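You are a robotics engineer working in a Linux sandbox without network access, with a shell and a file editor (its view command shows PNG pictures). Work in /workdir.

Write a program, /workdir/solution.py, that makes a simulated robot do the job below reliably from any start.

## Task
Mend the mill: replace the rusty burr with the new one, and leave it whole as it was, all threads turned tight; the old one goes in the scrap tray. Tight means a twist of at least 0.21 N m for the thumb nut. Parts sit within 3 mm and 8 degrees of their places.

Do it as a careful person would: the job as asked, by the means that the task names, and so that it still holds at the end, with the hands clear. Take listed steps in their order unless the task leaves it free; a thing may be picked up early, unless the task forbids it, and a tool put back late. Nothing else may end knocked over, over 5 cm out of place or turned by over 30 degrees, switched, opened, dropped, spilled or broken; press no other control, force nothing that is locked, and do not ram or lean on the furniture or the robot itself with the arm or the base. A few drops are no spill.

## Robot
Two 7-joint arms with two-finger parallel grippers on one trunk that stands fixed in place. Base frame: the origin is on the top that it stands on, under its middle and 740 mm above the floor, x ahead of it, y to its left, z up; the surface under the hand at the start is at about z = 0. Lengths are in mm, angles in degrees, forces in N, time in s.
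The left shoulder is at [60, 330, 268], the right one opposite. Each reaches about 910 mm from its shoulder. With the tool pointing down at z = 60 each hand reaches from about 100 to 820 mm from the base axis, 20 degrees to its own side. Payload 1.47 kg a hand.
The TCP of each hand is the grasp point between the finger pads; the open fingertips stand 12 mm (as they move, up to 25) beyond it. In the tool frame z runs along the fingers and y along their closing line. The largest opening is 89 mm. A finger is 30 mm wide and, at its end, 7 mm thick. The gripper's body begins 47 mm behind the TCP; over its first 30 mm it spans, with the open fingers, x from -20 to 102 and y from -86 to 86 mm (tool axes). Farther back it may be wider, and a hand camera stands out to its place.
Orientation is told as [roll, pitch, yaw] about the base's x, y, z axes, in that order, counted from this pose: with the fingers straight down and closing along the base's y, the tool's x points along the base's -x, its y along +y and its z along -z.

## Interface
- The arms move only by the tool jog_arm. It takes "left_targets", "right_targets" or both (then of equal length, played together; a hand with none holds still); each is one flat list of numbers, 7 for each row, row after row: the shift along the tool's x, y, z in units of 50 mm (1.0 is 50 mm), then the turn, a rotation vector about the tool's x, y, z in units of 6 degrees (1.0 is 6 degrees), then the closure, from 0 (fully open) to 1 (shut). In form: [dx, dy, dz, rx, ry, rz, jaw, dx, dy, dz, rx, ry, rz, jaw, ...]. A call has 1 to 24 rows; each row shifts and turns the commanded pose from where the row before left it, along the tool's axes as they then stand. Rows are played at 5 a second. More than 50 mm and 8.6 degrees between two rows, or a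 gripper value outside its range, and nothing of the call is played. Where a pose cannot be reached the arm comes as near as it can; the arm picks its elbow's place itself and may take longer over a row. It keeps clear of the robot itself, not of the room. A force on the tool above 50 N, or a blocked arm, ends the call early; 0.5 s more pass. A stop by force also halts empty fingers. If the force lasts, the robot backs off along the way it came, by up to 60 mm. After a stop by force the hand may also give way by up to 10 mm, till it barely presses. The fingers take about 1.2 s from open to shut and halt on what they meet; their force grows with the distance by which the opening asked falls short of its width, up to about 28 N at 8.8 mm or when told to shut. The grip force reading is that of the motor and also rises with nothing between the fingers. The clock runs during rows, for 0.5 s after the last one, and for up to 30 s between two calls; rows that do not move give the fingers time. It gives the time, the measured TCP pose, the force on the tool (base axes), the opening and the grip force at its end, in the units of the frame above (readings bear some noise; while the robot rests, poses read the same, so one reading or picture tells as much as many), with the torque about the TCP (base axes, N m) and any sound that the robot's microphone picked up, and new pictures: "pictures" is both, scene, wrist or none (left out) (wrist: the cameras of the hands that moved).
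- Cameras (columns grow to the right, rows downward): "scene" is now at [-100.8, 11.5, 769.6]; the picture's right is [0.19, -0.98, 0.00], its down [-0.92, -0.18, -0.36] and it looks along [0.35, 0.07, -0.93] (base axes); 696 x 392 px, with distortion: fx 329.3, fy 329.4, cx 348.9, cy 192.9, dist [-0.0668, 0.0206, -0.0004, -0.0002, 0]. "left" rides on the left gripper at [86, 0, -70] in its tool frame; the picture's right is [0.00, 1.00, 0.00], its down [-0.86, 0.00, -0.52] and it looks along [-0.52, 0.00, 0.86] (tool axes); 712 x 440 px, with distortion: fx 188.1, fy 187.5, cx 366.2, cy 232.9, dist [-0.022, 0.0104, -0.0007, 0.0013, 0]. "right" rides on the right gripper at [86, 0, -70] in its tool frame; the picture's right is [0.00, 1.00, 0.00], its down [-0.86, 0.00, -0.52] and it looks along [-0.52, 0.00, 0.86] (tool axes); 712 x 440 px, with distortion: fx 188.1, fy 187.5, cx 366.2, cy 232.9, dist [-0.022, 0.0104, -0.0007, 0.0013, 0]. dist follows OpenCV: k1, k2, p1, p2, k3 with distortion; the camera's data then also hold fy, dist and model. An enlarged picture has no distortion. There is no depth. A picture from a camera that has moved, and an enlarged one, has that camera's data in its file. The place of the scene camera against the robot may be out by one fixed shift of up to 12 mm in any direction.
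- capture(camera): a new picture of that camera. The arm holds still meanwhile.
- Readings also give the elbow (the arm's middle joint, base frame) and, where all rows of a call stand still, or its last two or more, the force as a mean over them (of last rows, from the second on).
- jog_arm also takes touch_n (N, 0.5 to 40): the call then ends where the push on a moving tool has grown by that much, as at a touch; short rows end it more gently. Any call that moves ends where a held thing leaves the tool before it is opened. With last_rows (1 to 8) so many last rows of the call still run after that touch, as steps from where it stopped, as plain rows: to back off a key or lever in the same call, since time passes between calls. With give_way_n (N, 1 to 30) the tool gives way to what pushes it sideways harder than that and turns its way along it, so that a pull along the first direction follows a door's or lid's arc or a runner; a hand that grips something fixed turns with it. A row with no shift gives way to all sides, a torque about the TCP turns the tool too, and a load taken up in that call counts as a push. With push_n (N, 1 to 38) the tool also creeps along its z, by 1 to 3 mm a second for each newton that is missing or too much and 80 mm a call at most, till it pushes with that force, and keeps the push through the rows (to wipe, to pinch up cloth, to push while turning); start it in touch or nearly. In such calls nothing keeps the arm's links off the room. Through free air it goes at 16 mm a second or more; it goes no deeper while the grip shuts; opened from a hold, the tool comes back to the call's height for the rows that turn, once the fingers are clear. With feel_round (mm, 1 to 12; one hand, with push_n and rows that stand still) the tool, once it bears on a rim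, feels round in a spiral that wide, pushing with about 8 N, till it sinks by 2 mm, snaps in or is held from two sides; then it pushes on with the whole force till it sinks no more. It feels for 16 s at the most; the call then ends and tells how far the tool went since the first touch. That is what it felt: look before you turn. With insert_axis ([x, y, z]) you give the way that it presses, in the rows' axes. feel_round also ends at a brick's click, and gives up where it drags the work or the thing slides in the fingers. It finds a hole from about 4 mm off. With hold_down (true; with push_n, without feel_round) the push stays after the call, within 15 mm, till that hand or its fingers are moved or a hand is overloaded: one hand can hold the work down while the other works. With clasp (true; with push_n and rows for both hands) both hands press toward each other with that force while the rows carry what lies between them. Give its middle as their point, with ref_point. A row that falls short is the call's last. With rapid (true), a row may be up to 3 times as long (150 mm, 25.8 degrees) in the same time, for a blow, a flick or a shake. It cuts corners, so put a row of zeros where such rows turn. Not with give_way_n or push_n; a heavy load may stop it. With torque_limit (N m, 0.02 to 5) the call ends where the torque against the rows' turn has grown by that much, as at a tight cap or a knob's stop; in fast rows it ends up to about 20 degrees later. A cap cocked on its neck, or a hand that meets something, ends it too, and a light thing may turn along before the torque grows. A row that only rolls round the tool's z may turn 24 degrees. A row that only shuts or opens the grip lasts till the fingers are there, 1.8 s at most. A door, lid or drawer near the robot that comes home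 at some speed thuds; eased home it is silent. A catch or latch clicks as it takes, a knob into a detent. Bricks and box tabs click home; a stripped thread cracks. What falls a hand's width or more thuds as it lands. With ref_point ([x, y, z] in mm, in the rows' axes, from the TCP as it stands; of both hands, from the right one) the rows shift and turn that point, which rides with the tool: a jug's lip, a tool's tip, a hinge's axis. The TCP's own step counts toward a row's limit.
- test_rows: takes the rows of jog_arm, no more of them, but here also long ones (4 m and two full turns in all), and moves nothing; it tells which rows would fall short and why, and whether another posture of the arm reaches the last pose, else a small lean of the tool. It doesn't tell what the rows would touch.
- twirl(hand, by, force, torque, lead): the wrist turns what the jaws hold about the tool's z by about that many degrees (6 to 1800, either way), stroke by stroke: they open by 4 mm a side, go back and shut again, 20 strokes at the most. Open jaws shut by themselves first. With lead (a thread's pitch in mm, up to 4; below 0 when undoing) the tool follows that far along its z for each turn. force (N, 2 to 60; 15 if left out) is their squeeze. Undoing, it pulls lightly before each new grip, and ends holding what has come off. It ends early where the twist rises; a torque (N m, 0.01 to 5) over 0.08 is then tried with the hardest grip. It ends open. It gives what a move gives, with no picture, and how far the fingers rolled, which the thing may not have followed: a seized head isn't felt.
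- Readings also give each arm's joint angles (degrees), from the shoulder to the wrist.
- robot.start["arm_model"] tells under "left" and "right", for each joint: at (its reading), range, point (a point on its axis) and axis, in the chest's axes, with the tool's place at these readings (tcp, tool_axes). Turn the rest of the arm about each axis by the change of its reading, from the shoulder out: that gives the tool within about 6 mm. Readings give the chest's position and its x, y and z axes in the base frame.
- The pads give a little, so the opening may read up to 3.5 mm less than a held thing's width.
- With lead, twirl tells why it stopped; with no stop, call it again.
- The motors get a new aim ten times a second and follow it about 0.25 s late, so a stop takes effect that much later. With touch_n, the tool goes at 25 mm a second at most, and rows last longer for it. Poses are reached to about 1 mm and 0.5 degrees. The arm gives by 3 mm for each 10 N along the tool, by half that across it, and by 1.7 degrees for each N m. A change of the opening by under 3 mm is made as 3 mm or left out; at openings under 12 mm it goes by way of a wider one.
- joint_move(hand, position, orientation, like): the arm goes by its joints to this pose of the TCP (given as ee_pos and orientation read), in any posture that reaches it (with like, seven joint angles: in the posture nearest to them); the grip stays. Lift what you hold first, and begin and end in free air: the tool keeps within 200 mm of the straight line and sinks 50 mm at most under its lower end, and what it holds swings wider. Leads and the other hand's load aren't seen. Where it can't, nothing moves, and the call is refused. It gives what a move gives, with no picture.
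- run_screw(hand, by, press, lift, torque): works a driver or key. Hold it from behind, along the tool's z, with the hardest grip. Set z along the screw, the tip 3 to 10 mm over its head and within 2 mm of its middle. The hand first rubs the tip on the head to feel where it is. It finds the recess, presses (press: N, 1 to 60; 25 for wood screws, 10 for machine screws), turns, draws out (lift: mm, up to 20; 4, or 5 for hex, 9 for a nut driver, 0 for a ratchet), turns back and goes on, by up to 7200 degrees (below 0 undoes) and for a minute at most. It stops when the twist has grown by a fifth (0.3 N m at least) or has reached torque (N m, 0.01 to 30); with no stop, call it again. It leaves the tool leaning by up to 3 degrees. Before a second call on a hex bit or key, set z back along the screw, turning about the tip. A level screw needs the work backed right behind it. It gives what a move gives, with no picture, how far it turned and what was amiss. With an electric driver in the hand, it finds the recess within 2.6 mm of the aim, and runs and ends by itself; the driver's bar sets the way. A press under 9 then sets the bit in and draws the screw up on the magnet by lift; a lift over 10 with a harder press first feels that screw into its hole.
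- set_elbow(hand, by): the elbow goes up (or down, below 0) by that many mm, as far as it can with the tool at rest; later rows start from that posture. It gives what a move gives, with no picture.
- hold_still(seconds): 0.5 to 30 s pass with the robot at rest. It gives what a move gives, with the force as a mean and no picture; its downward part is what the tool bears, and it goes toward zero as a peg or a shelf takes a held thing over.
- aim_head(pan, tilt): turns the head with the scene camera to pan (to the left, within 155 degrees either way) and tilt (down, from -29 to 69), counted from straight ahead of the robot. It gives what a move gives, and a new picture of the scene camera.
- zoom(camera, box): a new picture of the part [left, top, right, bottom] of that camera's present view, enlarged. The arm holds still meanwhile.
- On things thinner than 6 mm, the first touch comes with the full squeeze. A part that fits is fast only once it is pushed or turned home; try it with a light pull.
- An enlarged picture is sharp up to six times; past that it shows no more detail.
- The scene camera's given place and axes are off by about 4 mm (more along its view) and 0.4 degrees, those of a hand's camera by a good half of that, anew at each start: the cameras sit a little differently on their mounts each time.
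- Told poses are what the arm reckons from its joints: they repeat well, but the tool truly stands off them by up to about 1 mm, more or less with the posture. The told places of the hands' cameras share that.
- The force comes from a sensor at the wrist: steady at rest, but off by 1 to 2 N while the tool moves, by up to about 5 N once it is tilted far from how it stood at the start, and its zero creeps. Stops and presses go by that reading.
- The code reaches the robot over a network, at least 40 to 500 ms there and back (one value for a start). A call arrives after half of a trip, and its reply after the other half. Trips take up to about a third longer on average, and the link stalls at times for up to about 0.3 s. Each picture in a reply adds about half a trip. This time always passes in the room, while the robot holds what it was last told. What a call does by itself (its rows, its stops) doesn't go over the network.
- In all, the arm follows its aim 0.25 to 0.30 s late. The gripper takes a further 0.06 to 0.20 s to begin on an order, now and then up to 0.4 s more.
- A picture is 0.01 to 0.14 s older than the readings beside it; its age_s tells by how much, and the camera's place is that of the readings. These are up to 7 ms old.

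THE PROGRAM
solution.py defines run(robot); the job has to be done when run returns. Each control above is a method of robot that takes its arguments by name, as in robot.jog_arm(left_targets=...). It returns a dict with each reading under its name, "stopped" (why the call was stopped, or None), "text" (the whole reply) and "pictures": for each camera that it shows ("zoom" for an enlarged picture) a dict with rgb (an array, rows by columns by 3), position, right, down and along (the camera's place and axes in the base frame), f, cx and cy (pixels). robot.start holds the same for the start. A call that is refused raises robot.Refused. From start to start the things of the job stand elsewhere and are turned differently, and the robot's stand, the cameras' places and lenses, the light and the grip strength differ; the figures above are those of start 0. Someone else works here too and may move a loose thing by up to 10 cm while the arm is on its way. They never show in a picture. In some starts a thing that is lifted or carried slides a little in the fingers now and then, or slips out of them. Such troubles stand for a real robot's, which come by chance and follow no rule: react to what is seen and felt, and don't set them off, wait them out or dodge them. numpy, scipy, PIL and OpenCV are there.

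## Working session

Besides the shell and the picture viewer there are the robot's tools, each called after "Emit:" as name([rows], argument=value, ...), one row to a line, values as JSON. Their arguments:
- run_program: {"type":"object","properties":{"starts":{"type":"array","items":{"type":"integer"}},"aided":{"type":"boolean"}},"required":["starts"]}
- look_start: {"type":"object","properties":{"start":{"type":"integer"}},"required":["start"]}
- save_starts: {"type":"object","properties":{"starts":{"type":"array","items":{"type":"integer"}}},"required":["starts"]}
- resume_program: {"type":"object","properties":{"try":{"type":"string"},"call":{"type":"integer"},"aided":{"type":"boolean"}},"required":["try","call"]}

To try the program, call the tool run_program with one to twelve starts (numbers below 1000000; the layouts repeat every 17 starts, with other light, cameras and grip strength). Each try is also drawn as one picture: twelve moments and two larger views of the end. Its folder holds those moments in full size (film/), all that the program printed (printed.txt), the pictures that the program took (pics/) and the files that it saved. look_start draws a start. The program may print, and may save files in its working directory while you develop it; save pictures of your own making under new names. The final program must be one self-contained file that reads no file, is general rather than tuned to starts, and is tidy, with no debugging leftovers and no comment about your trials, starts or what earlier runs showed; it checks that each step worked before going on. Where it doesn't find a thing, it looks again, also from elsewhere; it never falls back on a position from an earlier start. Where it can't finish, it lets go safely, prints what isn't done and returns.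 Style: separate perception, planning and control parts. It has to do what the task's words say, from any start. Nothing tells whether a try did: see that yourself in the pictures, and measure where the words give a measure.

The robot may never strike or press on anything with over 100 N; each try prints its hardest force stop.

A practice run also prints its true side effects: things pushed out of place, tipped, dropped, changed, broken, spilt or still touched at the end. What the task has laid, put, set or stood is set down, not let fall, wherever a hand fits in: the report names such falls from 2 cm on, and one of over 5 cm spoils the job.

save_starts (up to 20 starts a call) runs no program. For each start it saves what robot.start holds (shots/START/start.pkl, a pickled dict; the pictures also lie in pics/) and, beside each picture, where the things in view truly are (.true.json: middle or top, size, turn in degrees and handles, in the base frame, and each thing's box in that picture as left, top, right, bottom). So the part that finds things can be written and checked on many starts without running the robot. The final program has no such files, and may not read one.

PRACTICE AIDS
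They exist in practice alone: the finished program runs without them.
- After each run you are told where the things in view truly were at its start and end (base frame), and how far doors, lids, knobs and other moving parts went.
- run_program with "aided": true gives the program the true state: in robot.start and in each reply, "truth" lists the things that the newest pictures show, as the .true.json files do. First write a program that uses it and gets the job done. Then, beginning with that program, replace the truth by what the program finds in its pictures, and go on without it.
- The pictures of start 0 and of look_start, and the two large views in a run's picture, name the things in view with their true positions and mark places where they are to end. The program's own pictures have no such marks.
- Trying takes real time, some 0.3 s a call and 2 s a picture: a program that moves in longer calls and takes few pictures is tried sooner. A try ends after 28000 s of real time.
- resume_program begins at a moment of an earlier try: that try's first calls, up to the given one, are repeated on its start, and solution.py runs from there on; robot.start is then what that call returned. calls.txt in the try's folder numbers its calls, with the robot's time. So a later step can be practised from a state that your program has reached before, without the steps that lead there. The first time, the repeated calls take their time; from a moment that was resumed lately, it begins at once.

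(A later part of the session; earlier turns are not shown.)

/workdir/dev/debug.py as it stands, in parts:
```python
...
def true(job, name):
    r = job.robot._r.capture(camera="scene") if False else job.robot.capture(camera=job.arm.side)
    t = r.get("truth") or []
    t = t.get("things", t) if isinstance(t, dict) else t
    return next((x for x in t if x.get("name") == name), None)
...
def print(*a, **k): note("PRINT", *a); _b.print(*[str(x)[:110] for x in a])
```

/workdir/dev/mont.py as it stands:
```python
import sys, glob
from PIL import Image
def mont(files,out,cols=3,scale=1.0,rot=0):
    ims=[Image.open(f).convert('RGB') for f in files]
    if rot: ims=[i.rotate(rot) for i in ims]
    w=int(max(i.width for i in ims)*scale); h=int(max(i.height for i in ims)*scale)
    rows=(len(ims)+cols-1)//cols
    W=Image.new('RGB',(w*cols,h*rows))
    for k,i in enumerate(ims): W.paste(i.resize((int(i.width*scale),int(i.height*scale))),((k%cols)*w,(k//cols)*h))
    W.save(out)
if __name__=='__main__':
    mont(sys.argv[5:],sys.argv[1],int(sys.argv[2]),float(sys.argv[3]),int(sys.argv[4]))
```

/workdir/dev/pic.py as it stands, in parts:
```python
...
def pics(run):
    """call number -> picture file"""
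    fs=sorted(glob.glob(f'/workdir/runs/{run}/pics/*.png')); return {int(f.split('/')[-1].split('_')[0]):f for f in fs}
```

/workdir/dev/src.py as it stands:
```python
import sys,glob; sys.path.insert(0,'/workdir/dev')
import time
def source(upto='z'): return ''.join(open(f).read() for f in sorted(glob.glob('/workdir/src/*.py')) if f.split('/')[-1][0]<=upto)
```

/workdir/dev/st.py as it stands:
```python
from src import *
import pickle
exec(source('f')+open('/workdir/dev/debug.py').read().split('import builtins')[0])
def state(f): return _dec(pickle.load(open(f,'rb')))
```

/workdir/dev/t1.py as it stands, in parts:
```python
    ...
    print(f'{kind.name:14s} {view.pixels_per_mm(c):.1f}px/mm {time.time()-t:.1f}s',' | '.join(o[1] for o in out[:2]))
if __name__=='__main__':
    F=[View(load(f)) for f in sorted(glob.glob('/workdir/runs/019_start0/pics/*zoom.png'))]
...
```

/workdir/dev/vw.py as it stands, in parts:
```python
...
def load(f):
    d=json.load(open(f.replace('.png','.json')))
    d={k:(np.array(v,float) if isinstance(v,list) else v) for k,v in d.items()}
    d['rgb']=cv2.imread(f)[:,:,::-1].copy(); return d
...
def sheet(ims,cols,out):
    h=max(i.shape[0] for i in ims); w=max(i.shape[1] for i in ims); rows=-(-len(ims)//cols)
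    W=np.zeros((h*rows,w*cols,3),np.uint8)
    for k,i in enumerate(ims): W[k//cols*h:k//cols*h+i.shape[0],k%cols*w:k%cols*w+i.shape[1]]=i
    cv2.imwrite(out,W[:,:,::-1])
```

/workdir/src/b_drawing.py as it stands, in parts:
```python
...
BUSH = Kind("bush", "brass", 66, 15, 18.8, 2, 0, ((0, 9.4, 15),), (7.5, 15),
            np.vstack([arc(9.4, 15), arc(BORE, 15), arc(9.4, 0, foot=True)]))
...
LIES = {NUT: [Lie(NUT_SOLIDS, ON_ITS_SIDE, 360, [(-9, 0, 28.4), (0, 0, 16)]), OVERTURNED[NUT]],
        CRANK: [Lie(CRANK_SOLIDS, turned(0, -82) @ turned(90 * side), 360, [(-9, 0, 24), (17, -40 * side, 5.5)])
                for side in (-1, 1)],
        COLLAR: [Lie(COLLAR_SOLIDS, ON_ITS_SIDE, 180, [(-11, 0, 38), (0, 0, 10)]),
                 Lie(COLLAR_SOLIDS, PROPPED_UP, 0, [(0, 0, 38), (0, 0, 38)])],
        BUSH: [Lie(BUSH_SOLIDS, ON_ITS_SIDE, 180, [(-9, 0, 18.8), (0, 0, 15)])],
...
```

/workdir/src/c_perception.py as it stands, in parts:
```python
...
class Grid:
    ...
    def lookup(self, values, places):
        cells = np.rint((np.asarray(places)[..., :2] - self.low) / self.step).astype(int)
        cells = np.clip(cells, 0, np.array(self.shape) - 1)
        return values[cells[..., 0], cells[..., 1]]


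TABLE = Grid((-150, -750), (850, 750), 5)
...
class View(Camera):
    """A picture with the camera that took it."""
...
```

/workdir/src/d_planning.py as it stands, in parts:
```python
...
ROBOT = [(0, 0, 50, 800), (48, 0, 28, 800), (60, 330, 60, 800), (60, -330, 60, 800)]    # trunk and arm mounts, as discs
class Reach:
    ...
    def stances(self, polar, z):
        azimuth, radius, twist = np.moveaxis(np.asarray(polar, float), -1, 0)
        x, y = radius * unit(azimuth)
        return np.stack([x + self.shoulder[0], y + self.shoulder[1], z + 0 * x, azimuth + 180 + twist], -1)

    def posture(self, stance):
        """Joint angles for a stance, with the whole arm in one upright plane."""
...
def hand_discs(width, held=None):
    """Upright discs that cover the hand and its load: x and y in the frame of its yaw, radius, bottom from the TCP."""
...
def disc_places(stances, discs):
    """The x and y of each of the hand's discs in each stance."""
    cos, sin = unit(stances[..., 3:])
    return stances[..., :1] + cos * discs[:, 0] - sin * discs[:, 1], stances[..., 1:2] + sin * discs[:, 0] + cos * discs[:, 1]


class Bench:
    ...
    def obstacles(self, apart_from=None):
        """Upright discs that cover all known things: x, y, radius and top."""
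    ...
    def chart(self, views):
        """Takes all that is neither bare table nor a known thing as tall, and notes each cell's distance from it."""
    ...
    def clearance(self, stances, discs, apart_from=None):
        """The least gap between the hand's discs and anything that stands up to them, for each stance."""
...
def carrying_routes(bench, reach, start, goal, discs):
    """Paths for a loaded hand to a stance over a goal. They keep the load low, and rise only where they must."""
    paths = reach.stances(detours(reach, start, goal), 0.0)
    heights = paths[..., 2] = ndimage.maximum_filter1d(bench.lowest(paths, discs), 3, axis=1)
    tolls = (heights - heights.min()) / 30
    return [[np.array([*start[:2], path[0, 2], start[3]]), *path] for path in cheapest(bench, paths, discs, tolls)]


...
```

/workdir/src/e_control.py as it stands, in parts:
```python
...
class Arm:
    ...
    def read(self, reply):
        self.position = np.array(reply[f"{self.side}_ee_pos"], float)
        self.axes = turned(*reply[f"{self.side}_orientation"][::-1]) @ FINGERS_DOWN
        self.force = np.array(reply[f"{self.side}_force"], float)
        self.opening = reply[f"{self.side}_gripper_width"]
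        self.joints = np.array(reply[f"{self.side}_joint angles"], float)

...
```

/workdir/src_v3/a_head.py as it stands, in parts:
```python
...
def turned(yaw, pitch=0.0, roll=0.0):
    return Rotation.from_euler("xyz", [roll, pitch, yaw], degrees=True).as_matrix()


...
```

View /workdir/runs/038_start3/film.png

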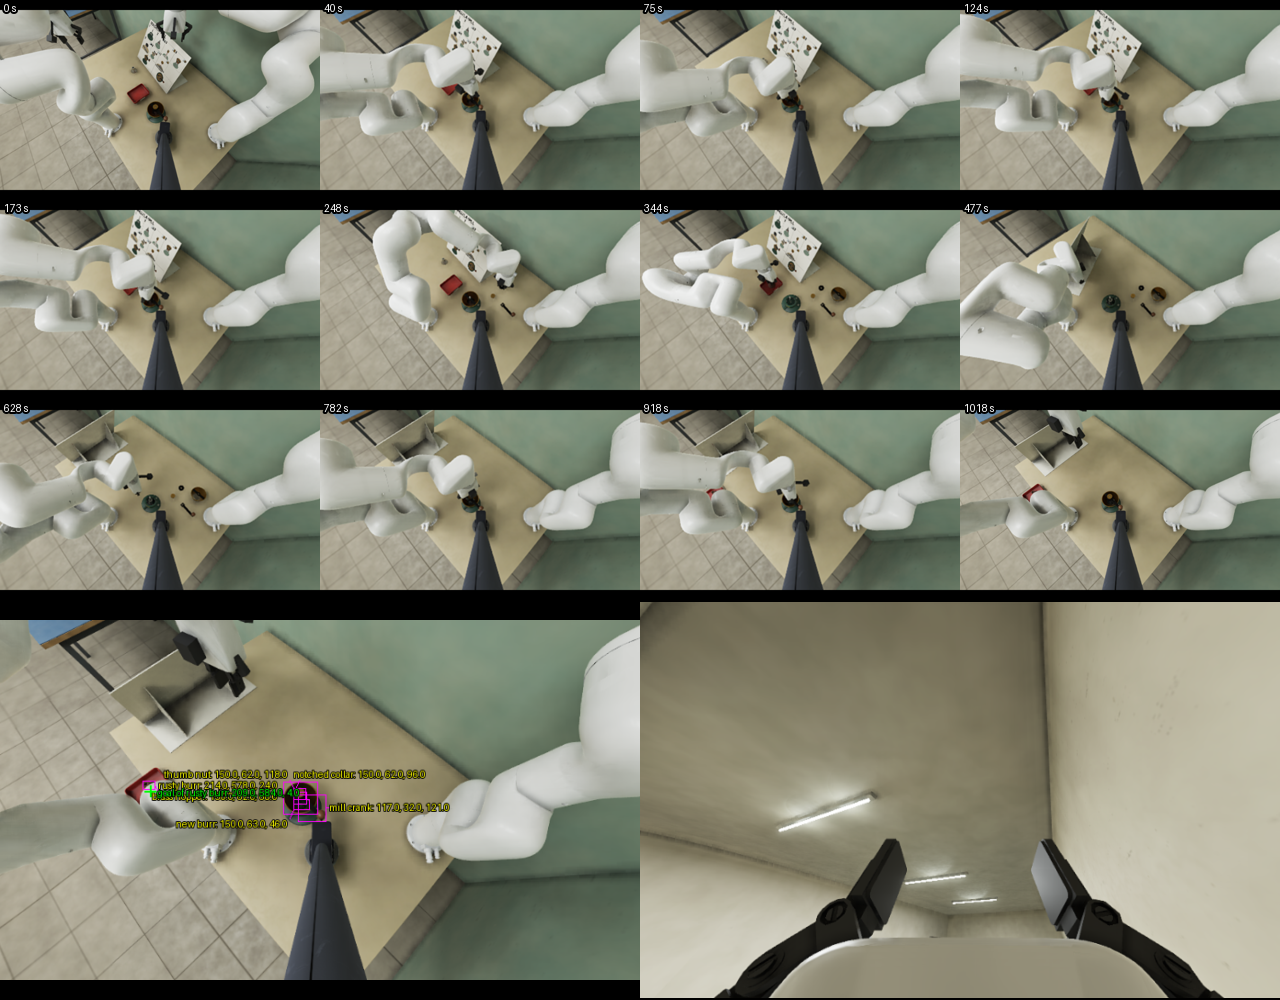

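```bash
cd /workdir/runs/038_start3; grep "carry" log.txt | cut -c1-220; sed -n 278,320p calls.txt | cut -c1-200; ls film; ls pics | tr '\n' ' ' | sed 's/[0-9]*_[a-z]*.json//g' | cut -c1-1500
```

```text
[189 c141] carry thumb nut [ 45. -37.  26. 157.  18.  58.  91.] [133. 133. 133. 133. 124. 102.  92.  67.  32.  32.  32.  32.  32.  32.  32.  32.  32.  32.  32.  32.  32.  32.]
[216 c156] carry crank [ 29. -42.  42. 158.  31.  61.  91.] [138. 138. 138. 138. 138. 138. 138. 138. 138. 133. 133. 131. 131. 109. 106.  99.  99.  74.  49.  49.  49.  49.]
[242 c170] carry notched collar [ 32. -41.  39. 158.  28.  60.  63.] [133. 133. 133. 133. 133. 131. 106.  99.  74.  33.  32.  32.  32.  32.  32.  32.  32.  32.  32.  32.  32.  32.]
[271 c184] carry hopper [ 23. -49.  42. 153.  33.  70.  87.] [133. 133. 133. 133. 133. 133. 133.  76.  60.  60.  60.  32.  32.  32.  32.  32.  32.  32.  32.  32.  32.  32.]
[302 c202] carry bush [-57.  49. 131. 157. -39.  66.  28.] [133. 133. 133. 133. 133. 130. 130. 105. 105.  60.  58.  36.  36.  36.  36.  36.  36.  36.  36.  36.  32.  32.]
[332 c216] carry rusty burr [-64.  46. 140. 154. -30.  67.  23.] [133. 133. 133. 133. 133. 133. 104.  79.  60.  60.  60.  60.  36.  36.  36.  36.  36.  36.  36.  36.  36.  36.]
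[339 c220] carry rusty burr [-78.  87. 107. 160. -74.  93.  53.] [36. 36. 36. 32.]
[367 c241] carry new burr [-73.  65.  87. 132. -73.  71. 146.] [ 32.  32.  32.  36.  36.  54.  54.  54.  54.  54.  54.  54.  60.  60.  60.  60.  79. 133. 133. 133. 133. 133.]
[404 c264] carry bush [-92.  95.  92. 148. -91.  95.  54.] [ 32.  32.  32.  34.  52.  54.  54.  54.  54.  54.  54.  54.  59.  60. 106. 106. 131. 131. 133. 133. 133. 133.]
[436 c287] carry bush [-126.    3.  139.  155.   -4.   27.   77.] [32. 32. 36. 52. 54. 54. 54. 54. 54. 54. 54. 52. 36. 36. 33. 33. 32. 32. 32. 32. 32. 32.]
[472 c305] carry bush [-76. -45. 129. 105.  58.  47. 109.] [32. 32. 32. 32. 32. 32. 32. 36. 54. 54. 54. 54. 54. 54. 48. 36. 36. 32. 32. 32. 32. 32.]
[486 c312] carry bush [-41.  22.  36. 127. -30.  86. 175.] [32. 32. 32.]
[538 c346] carry bush [-28.  -7.   0. 158.   3.  41.   9.] [32. 32. 32. 32. 32. 32. 32. 32. 32. 32. 32. 32.]
[581 c373] carry bush [-43.  -7.   8. 158.  20.  35.  47.] [32. 32. 32.]
[623 c403] carry bush [-18.  -2. -14. 159.  -1.  22. -47.] [ 32.  32.  32.  32.  32.  32.  32.  34.  36.  36.  36.  36.  52.  52.  52.  52.  58.  60. 106. 133. 133. 133.]
[660 c426] carry hopper [ 43.  42.  41.  97. -32.  54. 141.] [ 32.  32.  32.  32.  32.  32.  32.  32.  32.  32.  32.  32.  60.  60.  60.  76. 133. 133. 133. 133. 133. 133.]
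[699 c451] carry notched collar [ 34.  31.  34. 118. -27.  39.  50.] [ 32.  32.  32.  32.  32.  32.  32.  32.  32.  32.  32.  32.  32.  33.  74.  99. 106. 131. 133. 133. 133. 133.]
[737 c476] carry crank [ 36.  29.  44. 125. -33.  38. 143.] [ 50.  50.  50.  50.  50.  74.  99.  99. 106. 109. 131. 131. 133. 133. 139. 139. 139. 139. 139. 139. 139. 139.]
[771 c498] carry thumb nut [ 38.  17.  32. 136. -18.  31.  43.] [ 32.  32.  32.  32.  32.  32.  32.  32.  32.  32.  32.  32.  32.  32.  32.  71.  96. 106. 128. 133. 133. 133.]
278 421.3 s zoom
279 421.6 s test_rows
280 424.6 s jog_arm
281 425.6 s jog_arm
282 429.5 s jog_arm
283 432.3 s jog_arm
284 433.9 s jog_arm
285 435.0 s jog_arm
286 436.5 s joint_move
287 436.6 s test_rows
288 442.0 s jog_arm
289 446.0 s jog_arm
290 447.8 s jog_arm
291 449.4 s jog_arm
292 450.8 s jog_arm
293 452.4 s jog_arm
294 453.6 s jog_arm
295 453.7 s test_rows
296 455.7 s jog_arm
297 456.8 s hold_still
298 456.9 s zoom
299 457.2 s test_rows
300 462.2 s jog_arm
301 466.0 s jog_arm
302 468.9 s jog_arm
303 470.5 s jog_arm
304 471.5 s jog_arm
305 471.7 s test_rows
306 477.1 s jog_arm
307 479.8 s jog_arm
308 479.9 s test_rows
309 480.7 s jog_arm
310 484.2 s jog_arm
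311 485.8 s hold_still
312 486.1 s test_rows
313 488.5 s jog_arm
314 488.6 s test_rows
315 489.4 s jog_arm
316 493.4 s jog_arm
317 497.5 s jog_arm
318 498.9 s jog_arm
319 500.9 s jog_arm
320 503.4 s jog_arm
00_0s.png
01_40s.png
02_75s.png
03_124s.png
04_173s.png
05_248s.png
06_344s.png
07_477s.png
08_628s.png
09_782s.png
10_918s.png
11_1018s.png
 000_left.png  000_right.png  000_scene.png  008_scene.png  009_zoom.png  010_zoom.png  011_zoom.png  015_left.png  022_zoom.png  030_zoom.png  033_zoom.png  037_zoom.png  040_zoom.png  043_zoom.png  052_zoom.png  055_zoom.png  059_zoom.png  062_zoom.png  065_zoom.png  255_zoom.png  259_zoom.png  268_zoom.png  275_zoom.png  278_zoom.png  292_zoom.png  298_zoom.png  302_zoom.png  314_zoom.png  318_zoom.png  340_zoom.png  372_zoom.png  376_zoom.png  382_zoom.png  408_zoom.png  412_zoom.png  436_zoom.png  440_zoom.png  446_zoom.png  449_zoom.png  464_zoom.png  470_zoom.png  473_zoom.png  483_zoom.png  490_zoom.png  496_zoom.png  499_zoom.png  509_zoom.png  516_zoom.png  522_zoom.png  525_zoom.png  539_zoom.png  545_zoom.png  548_zoom.png  653_zoom.png  656_zoom.png  659_zoom.png  664_zoom.png  667_zoom.png  673_zoom.png  676_zoom.png  683_zoom.png  686_zoom.png  692_zoom.png  695_zoom.png  701_zoom.png  704_zoom.png  710_zoom.png  713_zoom.png  719_zoom.png  722_zoom.png  728_zoom.png  731_zoom.png 
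```

```bash
cd /workdir/runs/038_start3; python3 ../../dev/mont.py /tmp/a.png 2 1.3 0 film/06_344s.png film/07_477s.png film/05_248s.png film/08_628s.png; cd ../../dev; cat > t20.py <<'E'
exec(open('st.py').read())
st=state('../runs/038_start3/state_247.pkl')
r=st['arms'][0].reach; m=r.model
def pts(j):
    points = np.array([*m["point"], m["tcp"]], float); axes = np.array(m["axis"], float)
    for i, change in enumerate(np.radians(np.subtract(j, m["at"]))):
        turn = Rotation.from_rotvec(axes[i] * change / np.linalg.norm(axes[i])).as_matrix().T
        points[i + 1:] = (points[i + 1:] - points[i]) @ turn + points[i]; axes[i + 1:] = axes[i + 1:] @ turn
    return (points+r.chest).round(), axes.round(2)
print(m['range'])
for rad in (200,300,450,600):
    j=r.posture(r.stances([0,rad,0],57)); print(rad,j.round(), pts(j)[0][:, [0,2]].tolist())
for j in ([-76,-45,129,105,58,47,109],[-41,22,36,127,-30,86,175],[-92,95,92,148,-91,95,54]):
    print(j,pts(np.array(j,float))[0].tolist())
E
python3 t20.py
```

```text
[[-175.0, 175.0], [-116.0, 118.0], [-175.0, 175.0], [-3.0, 181.0], [-175.0, 175.0], [-95.0, 178.0], [-175.0, 175.0]]
200 [ -0. -40.   0. 182.   0.  38.   0.] [[60.0, 268.0], [60.0, 268.0], [-128.0, 493.0], [-87.0, 527.0], [184.0, 304.0], [184.0, 304.0], [260.0, 207.0], [260.0, 57.0]]
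300 [ -0. -12.   0. 163.   0.  29.   0.] [[60.0, 268.0], [60.0, 268.0], [-1.0, 555.0], [50.0, 566.0], [284.0, 304.0], [284.0, 304.0], [360.0, 207.0], [360.0, 57.0]]
450 [ -0.  13.   0. 133.   0.  34.   0.] [[60.0, 268.0], [60.0, 268.0], [125.0, 554.0], [176.0, 542.0], [434.0, 304.0], [434.0, 304.0], [510.0, 207.0], [510.0, 57.0]]
600 [-0. 36.  0. 95.  0. 48.  0.] [[60.0, 268.0], [60.0, 268.0], [234.0, 504.0], [276.0, 473.0], [584.0, 304.0], [584.0, 304.0], [660.0, 207.0], [660.0, 57.0]]
[-76, -45, 129, 105, 58, 47, 109] [[60.0, 330.0, 268.0], [60.0, 330.0, 268.0], [10.0, 129.0, 475.0], [44.0, 96.0, 452.0], [273.0, -112.0, 286.0], [273.0, -112.0, 286.0], [342.0, -161.0, 197.0], [341.0, -191.0, 50.0]]
[-41, 22, 36, 127, -30, 86, 175] [[60.0, 330.0, 268.0], [60.0, 330.0, 268.0], [143.0, 402.0, 540.0], [193.0, 405.0, 524.0], [457.0, 385.0, 293.0], [457.0, 385.0, 293.0], [437.0, 402.0, 173.0], [331.0, 444.0, 76.0]]
[-92, 95, 92, 148, -91, 95, 54] [[60.0, 330.0, 268.0], [60.0, 330.0, 268.0], [50.0, 622.0, 242.0], [102.0, 624.0, 244.0], [358.0, 385.0, 275.0], [358.0, 385.0, 275.0], [401.0, 322.0, 178.0], [401.0, 321.0, 28.0]]
```

View /tmp/a.png

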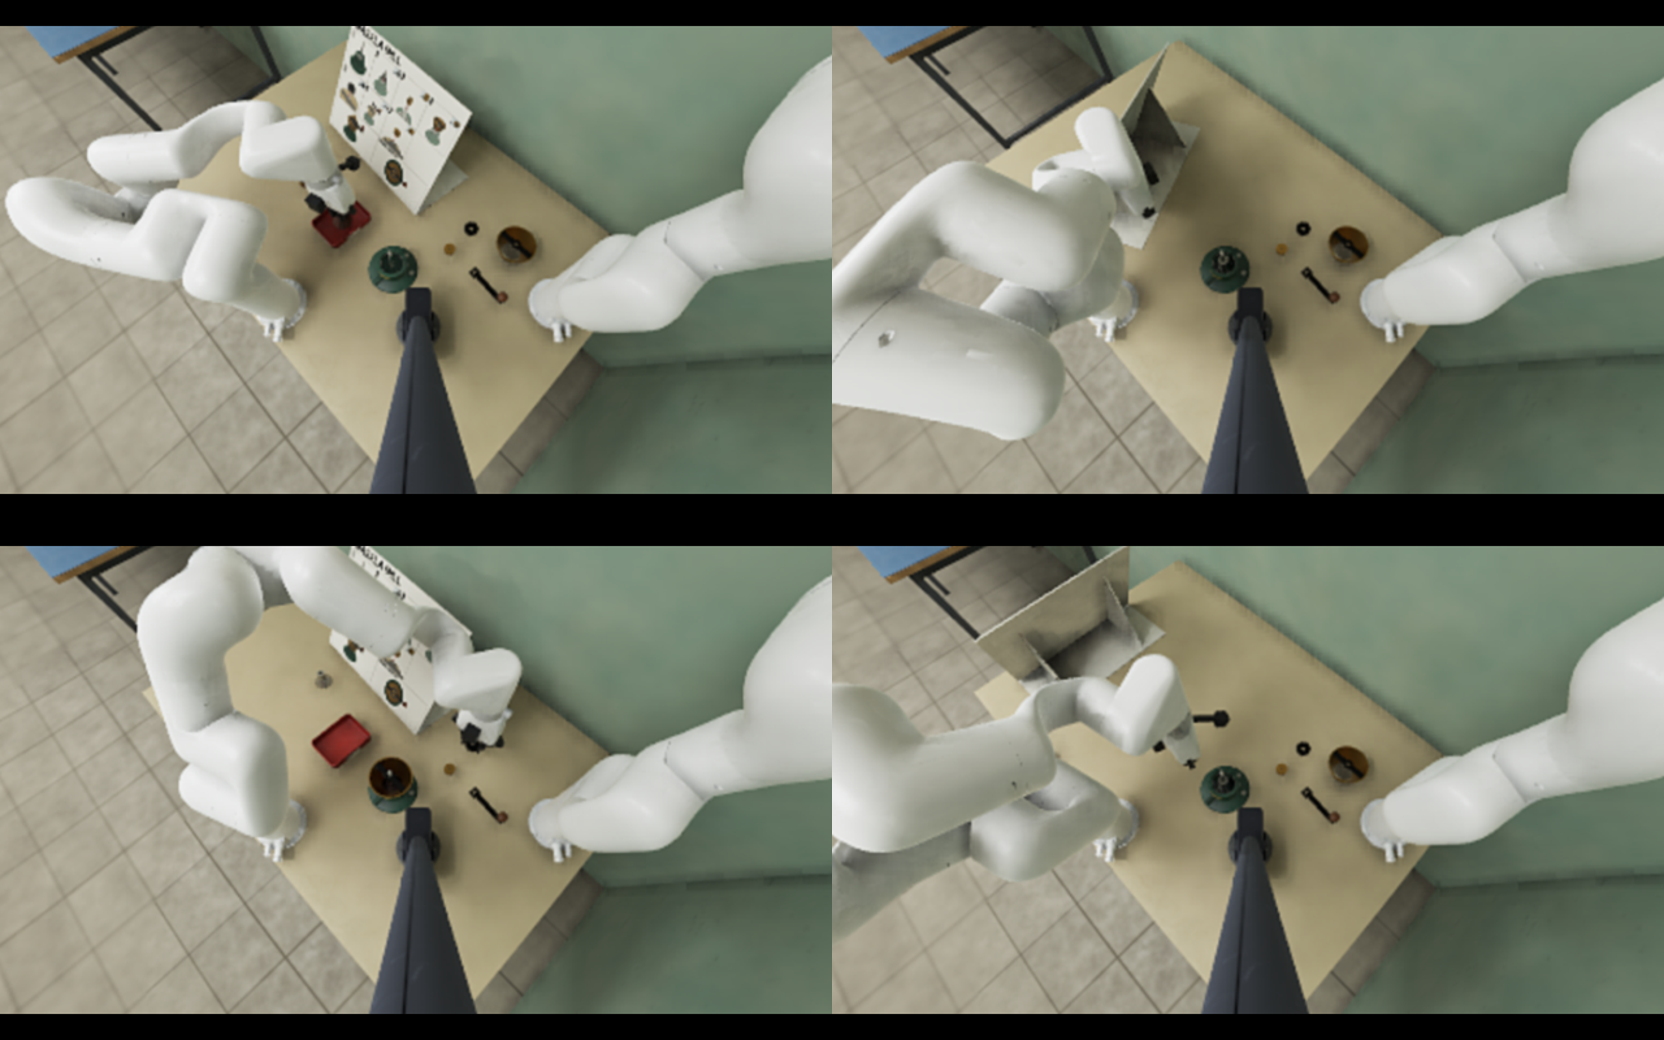

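```bash
cd /workdir/dev; cat t16.py; python3 -c "
import json
d=json.load(open('../shots/3/pics/000_scene.true.json')) if __import__('os').path.exists('../shots/3/pics/000_scene.true.json') else None
print([t for t in (d if isinstance(d,list) else d.get('things',d)) if 'leaflet' in str(t)] if d else __import__('os').listdir('../shots/3'))"; cat > t21.py <<'E'
exec(open('st.py').read())
st=state('../runs/038_start3/state_247.pkl'); b=st['bench']; r=st['arms'][0].reach
p=b.parts[BUSH]; p.place='hand'; p.grip_offset=np.array([0,0,31.]); p.lie=LIES[BUSH][0]; p.grip_turn=0
d=hand_discs(18.8,p)
path=np.array(carrying_routes(b,r,np.array([341,-191,50,86.]),np.array([320,440,25,-30.]),d)[0])
print(np.c_[path,b.clearance(path,d)].round().astype(int).tolist())
im=np.zeros((*TABLE.shape,3),np.uint8); im[...,1]=np.clip(b.open_space*2,0,200); im[b.open_space<0]=(0,0,160)
im=cv2.resize(im,None,fx=4,fy=4,interpolation=0)
px=lambda x,y:(int((y+750)*.8),int((x+150)*.8))
for x,y,rr,t in [*b.obstacles(),*ROBOT]: cv2.circle(im,px(x,y),int(rr*.8),(255,255,255))
for s in path[::2]:
    X,Y=disc_places(s,d)
    for x,y,rr in zip(X,Y,d[:,2]): cv2.circle(im,px(x,y),int(rr*.8),(255,200,0))
c=[np.array([524,65])+turned(-141)[:2,:2]@(a*210,bb*96) for a,bb in ((1,1),(1,-1),(-1,-1),(-1,1))]
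cv2.polylines(im,[np.array([px(*q) for q in c])],True,(0,255,255))
cv2.imwrite('/tmp/a.png',im[::-1,::-1])
E
python3 t21.py
```

```text
exec(open('st.py').read())
from vw import sheet
ims=[]
for r in ('037_start1','037_start3','037_start8','037_start14','037_start15','037_start16','036_start0','036_start4','033_start9','033_start10','033_start11','033_start13'):
    f=sorted(glob.glob(f'/workdir/runs/{r}/state_*.pkl'),key=lambda f:int(f.split('_')[-1][:-4]))[:7][-1]
    b=state(f)['bench']; o=b.open_space
    im=np.zeros((*o.shape,3),np.uint8); im[o>0]=(200,190,150)
    pts=np.argwhere(o>0)[:,::-1].astype(np.int32); cv2.polylines(im,[cv2.convexHull(pts)],True,(255,0,0))
    for x,y,rad,_ in [*b.obstacles(),(60,330,60,0),(60,-330,60,0)]: cv2.circle(im,(int((y+750)/5),int((x+150)/5)),int(rad/5),(0,0,255))
    im=cv2.resize(im[::-1,::-1].copy(),None,fx=1.5,fy=1.5); cv2.putText(im,r,(5,15),0,0.5,(255,255,255)); ims.append(im)
sheet(ims,4,'/tmp/a.png')
[{'name': 'leaflet', 'centre': [524.0, 65.0, 133.0], 'size': [420.0, 193.0, 265.0], 'yaw': -141.0, 'tilt': 0, 'foot_top_z': [0.0, 265.0], 'box': [299, 20, 417, 183]}]
[[341, -191, 63, 86, 46], [341, -191, 63, 86, 46], [345, -138, 63, 83, 3], [345, -87, 63, 80, -27], [342, -38, 63, 78, -53], [336, 8, 63, 77, -78], [328, 51, 63, 78, -46], [320, 90, 67, 80, -7], [311, 126, 85, 84, 18], [302, 158, 85, 90, 39], [294, 186, 85, 99, 60], [288, 212, 85, 110, 75], [284, 235, 85, 123, 92], [283, 255, 85, 139, 110], [284, 275, 79, 157, 40], [287, 294, 67, 178, 35], [292, 314, 67, 200, 57], [298, 335, 63, 224, 78], [305, 358, 63, 249, 73], [312, 384, 63, 275, 78], [317, 411, 63, 302, 78], [320, 440, 63, 330, 58]]
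```

View /tmp/a.png

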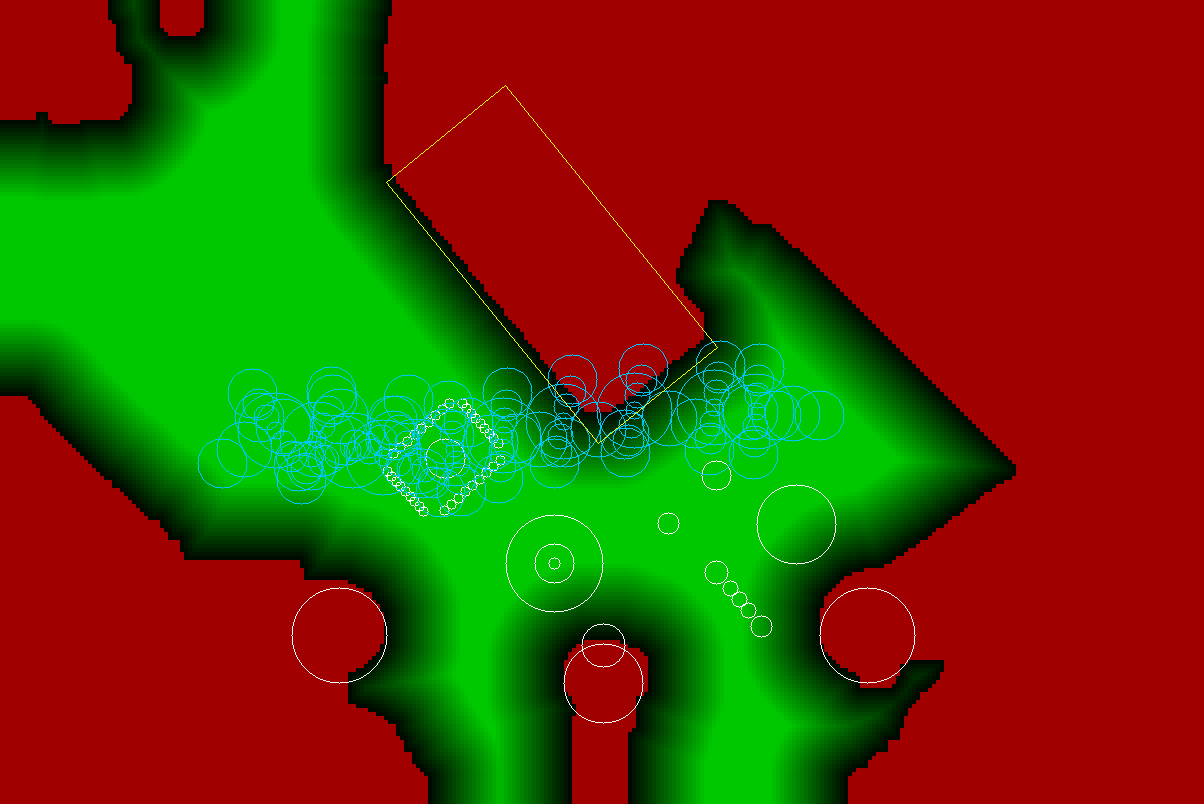

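```bash
cd /workdir/runs; grep -v "twist\|between" 038_start15/log.txt | cut -c1-230 | tail -42 | head -30; echo; grep -v "twist\|between" 038_start11/log.txt | cut -c1-200 | grep -B6 -A16 "STOP\|did not" | head -70
```

```text
[393 c222] lift new burr [ 0.11  0.02 54.  ] -90.00
[393 c223] carry new burr [ 47.  17.  29. 130. -14.  36.  -3.] [ 32.  32.  32.  32.  32.  32.  32.  36.  36.  36.  36.  36.  36.  36.  36.  36.  60.  60.  79. 133. 133. 133.]
[402 c226] over new burr [-0.04  0.1 ]
[410 c228] seat new burr True [0.16 0.3  0.2 ] [ 0.2 -0.6  0.5]
[412 c229] == next: put on the bush
[421 c235] spot bush ([ 379.68 -401.02    0.  ] [-0.32 -1.02  0.  ] 0.00 0.79 None)
[435 c244] lift bush [ 0.24  0.01 27.2 ] -60.00
[435 c245] carry bush [ -2.  -0. -10. 158.   0.  23.  -1.] [ 32.  32.  32.  32.  32.  32.  32.  32.  32.  32.  32.  32.  32.  32.  33.  58.  60.  74. 131. 133. 133. 133.]
[444 c248] over bush [-0.33  0.18]
[450 c250] seat bush True [ 0.07 -0.02 -0.3 ] [0.2 0.  0.7]
[452 c251] == next: put on the hopper
[461 c257] spot hopper ([ 240.99 -459.71    0.  ] [0.09 0.14 0.  ] 177.07 0.78 None)
[470 c261] PRINT Setback: the fingers touched something over the hopper
[485 c268] spot hopper ([ 203.39 -395.72    0.  ] [-37.6   63.99   0.  ] 177.44 0.78 None)
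[485 c269]   test: right hand would fall short: row 23 (row 23: joint 2, 4 at its end (1 is at the shoulder); short by 10.0 mm and 0.0 degrees; another posture of the ar
[485 c270]   test: right hand would fall short: row 23 (row 23: joint 2, 4 at its end (1 is at the shoulder); short by 10.0 mm and 0.0 degrees; another posture of the ar
[485 c270] PRINT Setback: the right hand finds no way to its place for the hopper
[503 c279]   test: left hand would fall short: row 20, 21, 22, 23 (row 20: the arm is stretched; short by 20.0 mm and 2.0 degrees; no clear posture reaches the last pose
[503 c280]   test: left hand would fall short: row 20, 21, 22, 23 (row 20: the arm is stretched; short by 8.0 mm and 1.0 degrees; no clear posture reaches the last pose 
[503 c281]   test: left hand would fall short: row 13, 14, 15, 16, 17, 18, 19, 20, 21, 22, 23 (row 13: the arm is stretched; short by 12.0 mm and 3.0 degrees; no clear p
[503 c282]   test: left hand would fall short: row 13, 14, 15, 16, 17, 18, 19, 20, 21, 22, 23 (row 13: the arm is stretched; short by 12.0 mm and 5.0 degrees; no clear p
[503 c282] PRINT Setback: the left hand finds no way to its place for the hopper
[514 c288]   test: right hand would fall short: row 8 (row 8: joint 2, 4 at its end (1 is at the shoulder); short by 8.0 mm and 0.0 degrees; another posture of the arm r
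[514 c289]   test: right hand would fall short: row 13 (row 13: joint 2, 4 at its end (1 is at the shoulder); short by 8.0 mm and 0.0 degrees; another posture of the arm
[514 c289] PRINT Setback: the right hand finds no way to its place for the hopper
[524 c295]   test: left hand would fall short: row 20, 21, 22, 23 (row 20: the arm is stretched; short by 21.0 mm and 2.0 degrees; no clear posture reaches the last pose
[524 c296]   test: left hand would fall short: row 20, 21, 22, 23 (row 20: the arm is stretched; short by 8.0 mm and 1.0 degrees; no clear posture reaches the last pose 
[524 c297]   test: left hand would fall short: row 13, 14, 15, 16, 17, 18, 19, 20, 21, 22, 23 (row 13: the arm is stretched; short by 12.0 mm and 3.0 degrees; no clear p
[524 c298]   test: left hand would fall short: row 13, 14, 15, 16, 17, 18, 19, 20, 21, 22, 23 (row 13: the arm is stretched; short by 12.0 mm and 5.0 degrees; no clear p
[524 c298] PRINT Setback: the left hand finds no way to its place for the hopper

[386 c245] over new burr [-0.    0.13]
[393 c247] seat new burr True [ 0.1  -0.07  0.4 ] [-1.  -0.5 -1.3]
[395 c248] == next: put on the bush
[403 c254] spot bush ([ 239.81 -218.99    0.  ] [0.42 1.71 0.  ] 0.00 0.92 None)
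[415 c263] lift bush [-0.43  0.17 27.5 ] -120.00
[415 c264] carry bush [ 45.  41.  31. 101. -28.  46.  18.] [ 32.  32.  32.  32.  32.  32.  32.  33.  60.  60. 106. 131. 131. 131. 133. 133. 133. 133. 133. 133. 133. 133.]
[417 c265]   STOP stopped in row 8 (left hand): the held thing left the tool; the commanded pose is now the measured one
[417 c265] PRINT Setback: stopped in row 8 (left hand): the held thing left the tool; the commanded pose is now the measured one
[419 c266] lost bush [ 240.94 -151.69   33.  ]
[428 c274] spot bush ([ 239.08 -190.9     0.  ] [ -1.86 -39.22 -33.  ] 0.00 0.86 None)
[432 c279] spot bush ([ 239.35 -190.9     0.  ] [0.26 0.   0.  ] 0.00 0.91 None)
[444 c288] lift bush [ 0.46  0.08 26.7 ] -120.00
[444 c289] carry bush [ 42.  37.  32. 108. -28.  43.  18.] [ 32.  32.  32.  32.  32.  32.  32.  58.  60. 106. 131. 131. 131. 131. 131. 133. 133. 133. 133. 133. 133. 133.]
[453 c292] over bush [0.07 0.06]
[458 c294] seat bush True [ 0.27 -0.24 -0.2 ] [-1.   0.3  0.4]
[460 c295] == next: put on the hopper
[472 c302] spot hopper ([380.14 259.8    0.  ] [ 0.01 -0.26  0.  ] 108.28 0.73 None)
[483 c311] lift hopper [ 0.11  0.14 63.  ] 1.21
[483 c312] carry hopper [-43. -14.  59. 156.  23.  33. 104.] [ 32.  32.  36.  36.  54.  54.  54.  54.  54.  54.  54.  54.  60.  60.  76.  91. 133. 133. 133. 133. 133. 133.]
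[490 c314] over hopper [0.01 0.51]
[496 c316] seat hopper True [ 0.11 -0.39  0.2 ] [-1.4 -0.5 -1.6]
[499 c319] bridge 0.34
[499 c319] align hopper -134.11 0.82
--
[561 c360] lift crank [-8.17  0.11 27.29] 0.68
[561 c361] carry crank [-47. -37. 128. 121.  43.  43.  91.] [ 50.  50.  50.  50.  50.  50.  74.  99. 101. 109. 131. 131. 131. 133. 133. 138. 138. 138. 138. 138. 138. 138.]
[569 c364] over crank [0.15 0.29]
[570 c365] seat crank True [ 0.35 -0.61 21.61] [-1.2  0.5  0.4]
[587 c366] felt [ 1.65  1.69 21.81] [-2.5  2.2  8.6]
[604 c367] felt [ 4.15  3.59 21.51] [-2.6  1.2  8.3]
[604 c367] PRINT Setback: the crank did not go down on its seat
[607 c369]   !! (left hand out of reach, approached as far as the arm can: row 1)
[609 c372] carry crank [ 45. -37.  24. 160.  17.  56. 104.] [142. 142. 142. 138. 133. 133. 131. 131. 106.  99.  99.  74.  50.  50.  50.  50.  50.  50.]
[618 c375] set down crank [ 205.66 -174.11   27.29  225.35] True 0.91
[623 c381] spot crank ([ 205.26 -174.49    0.  ] [4.81 5.55 0.  ] 225.43 0.89 None)
[638 c390] lift crank [-0.05  0.02 27.3 ] -0.13
[638 c391] carry crank [ 50.  31.  26. 115. -20.  39. 134.] [ 50.  50.  50.  50.  50.  50.  50.  74.  74.  99. 106. 109. 110. 131. 131. 133. 133. 138. 138. 138. 138. 138.]
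[646 c394] over crank [-0.29 -0.32]
[649 c396] seat crank True [-0.09 -0.02 -0.3 ] [-1.8 -0.5  0.2]
[651 c397] == next: screw the thumb nut tight
[660 c404] spot thumb nut ([159.32 -78.88   0.  ] [-0.38  1.74  0.  ] 0.00 0.83 None)
[674 c414] lift thumb nut [ 0.41  0.14 30.2 ] -11.87
[674 c415] carry thumb nut [ 58.  13.  18. 139.  -8.  28.   6.] [ 32.  32.  32.  32.  32.  32.  32.  32.  32.  32.  32.  32.  32.  32.  43.  75.  96. 115. 128. 133. 133. 133.]
[683 c418] over thumb nut [ 0.16 -0.37]
[686 c420] seat thumb nut True [ 0.06 -0.47  0.1 ] [-1.1 -0.1 -0.1]
[852 c521] fastened ((110.28 0.91) (110.03 0.95) (110.05 0.85)) -0.67
[852 c521] == next: check the tray
```

View /workdir/runs/038_start15/film.png

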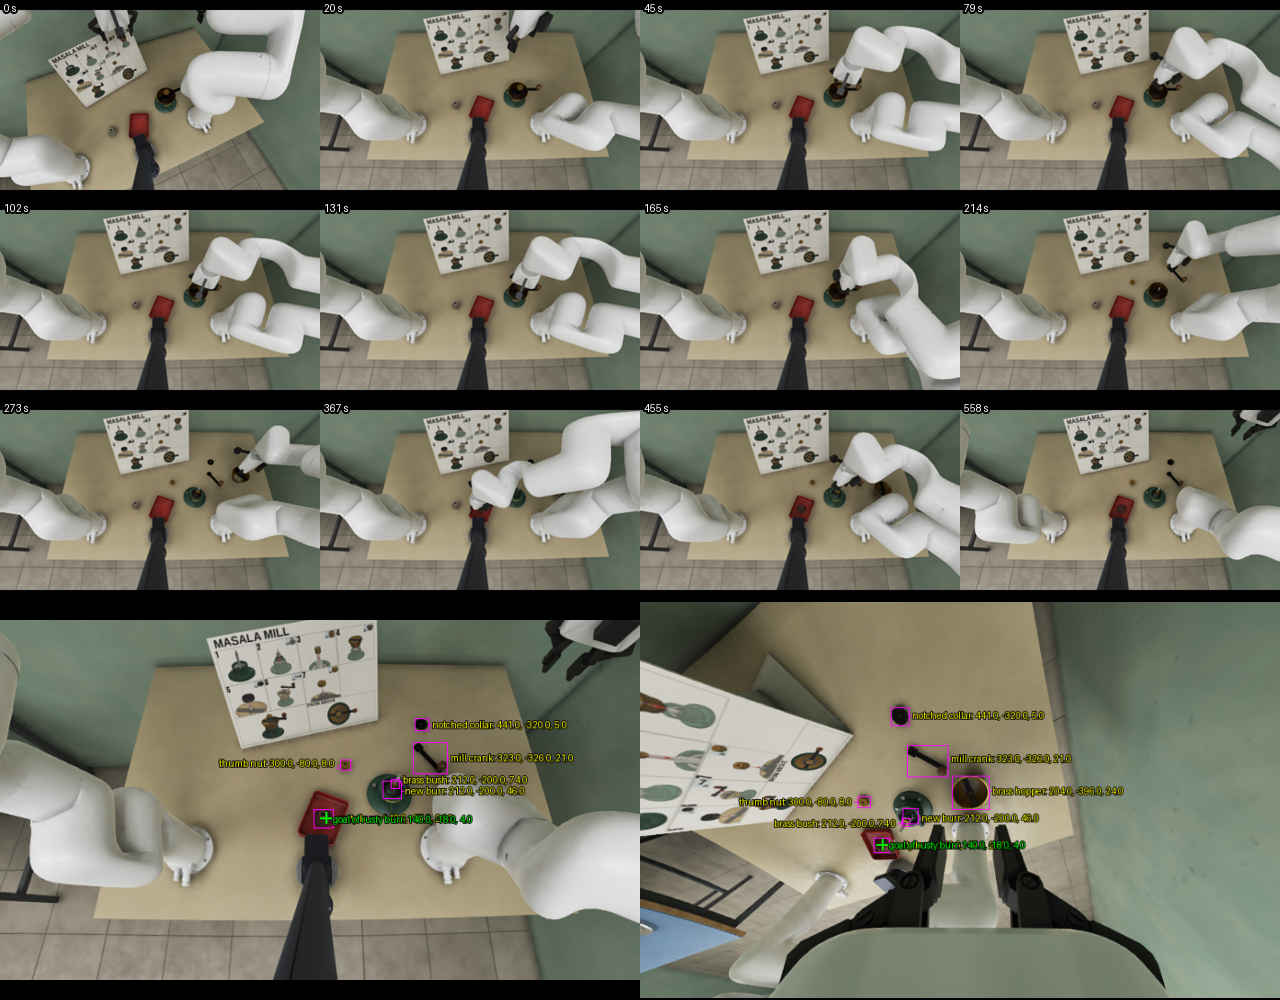

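```bash
cd /workdir; cd dev; cat > t22.py <<'E'
exec(open('st.py').read())
from vw import load,sheet
import json,os
def note(*a): pass
R={}
for d in sorted(glob.glob('/workdir/runs/03[3-9]_start*')+glob.glob('/workdir/runs/028_start*')+glob.glob('/workdir/runs/04*_start*')):
    if glob.glob(d+'/state_*.pkl') and os.path.exists(d+'/pics/000_scene.png') and len(glob.glob(d+'/pics/*_scene.png'))>1: R[int(d.split('start')[1])]=d
def case(s):
    d=R[s]; fs=sorted(glob.glob(d+'/pics/*.png')); views=[]
    for f in fs:
        views.append(View(load(f)))
        if len(views)>4 and ('left' in f or 'right' in f): break
    st=state(sorted(glob.glob(d+'/state_*.pkl'),key=lambda f:int(f.split('_')[-1][:-4]))[1])
    t=json.load(open(f'/workdir/shots/{s%17}/pics/000_scene.true.json')); t=t if isinstance(t,list) else t['things']
    return views,st['bench'],next(x for x in t if x['name']=='leaflet')
if __name__=='__main__':
  ims=[]
  for s in sorted(R):
    views,b,l=case(s); b.chart(views); o=b.open_space
    im=np.zeros((*o.shape,3),np.uint8); im[o>0]=(200,190,150); im[np.abs(b.inland)<=5]=(255,0,0)
    c=np.array([np.array(l['centre'][:2])+turned(l['yaw'])[:2,:2]@(a*210,bb*96) for a,bb in ((1,1),(1,-1),(-1,-1),(-1,1))])
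    px=lambda x,y:(int((y+750)/5),int((x+150)/5))
    cv2.polylines(im,[np.array([px(*q) for q in c])],True,(0,255,0))
    for x,y,rad,_ in [*b.obstacles(),*ROBOT]: cv2.circle(im,px(x,y),int(rad/5),(0,0,255))
    im=cv2.resize(im[::-1,::-1].copy(),None,fx=1.3,fy=1.3); cv2.putText(im,f'{s} {TABLE.lookup(o,c).round().astype(int).tolist()}',(5,15),0,0.5,(0,255,255)); ims.append(im)
  sheet(ims,5,'/tmp/a.png')
E
python3 t22.py
```

```text
(no output)
```

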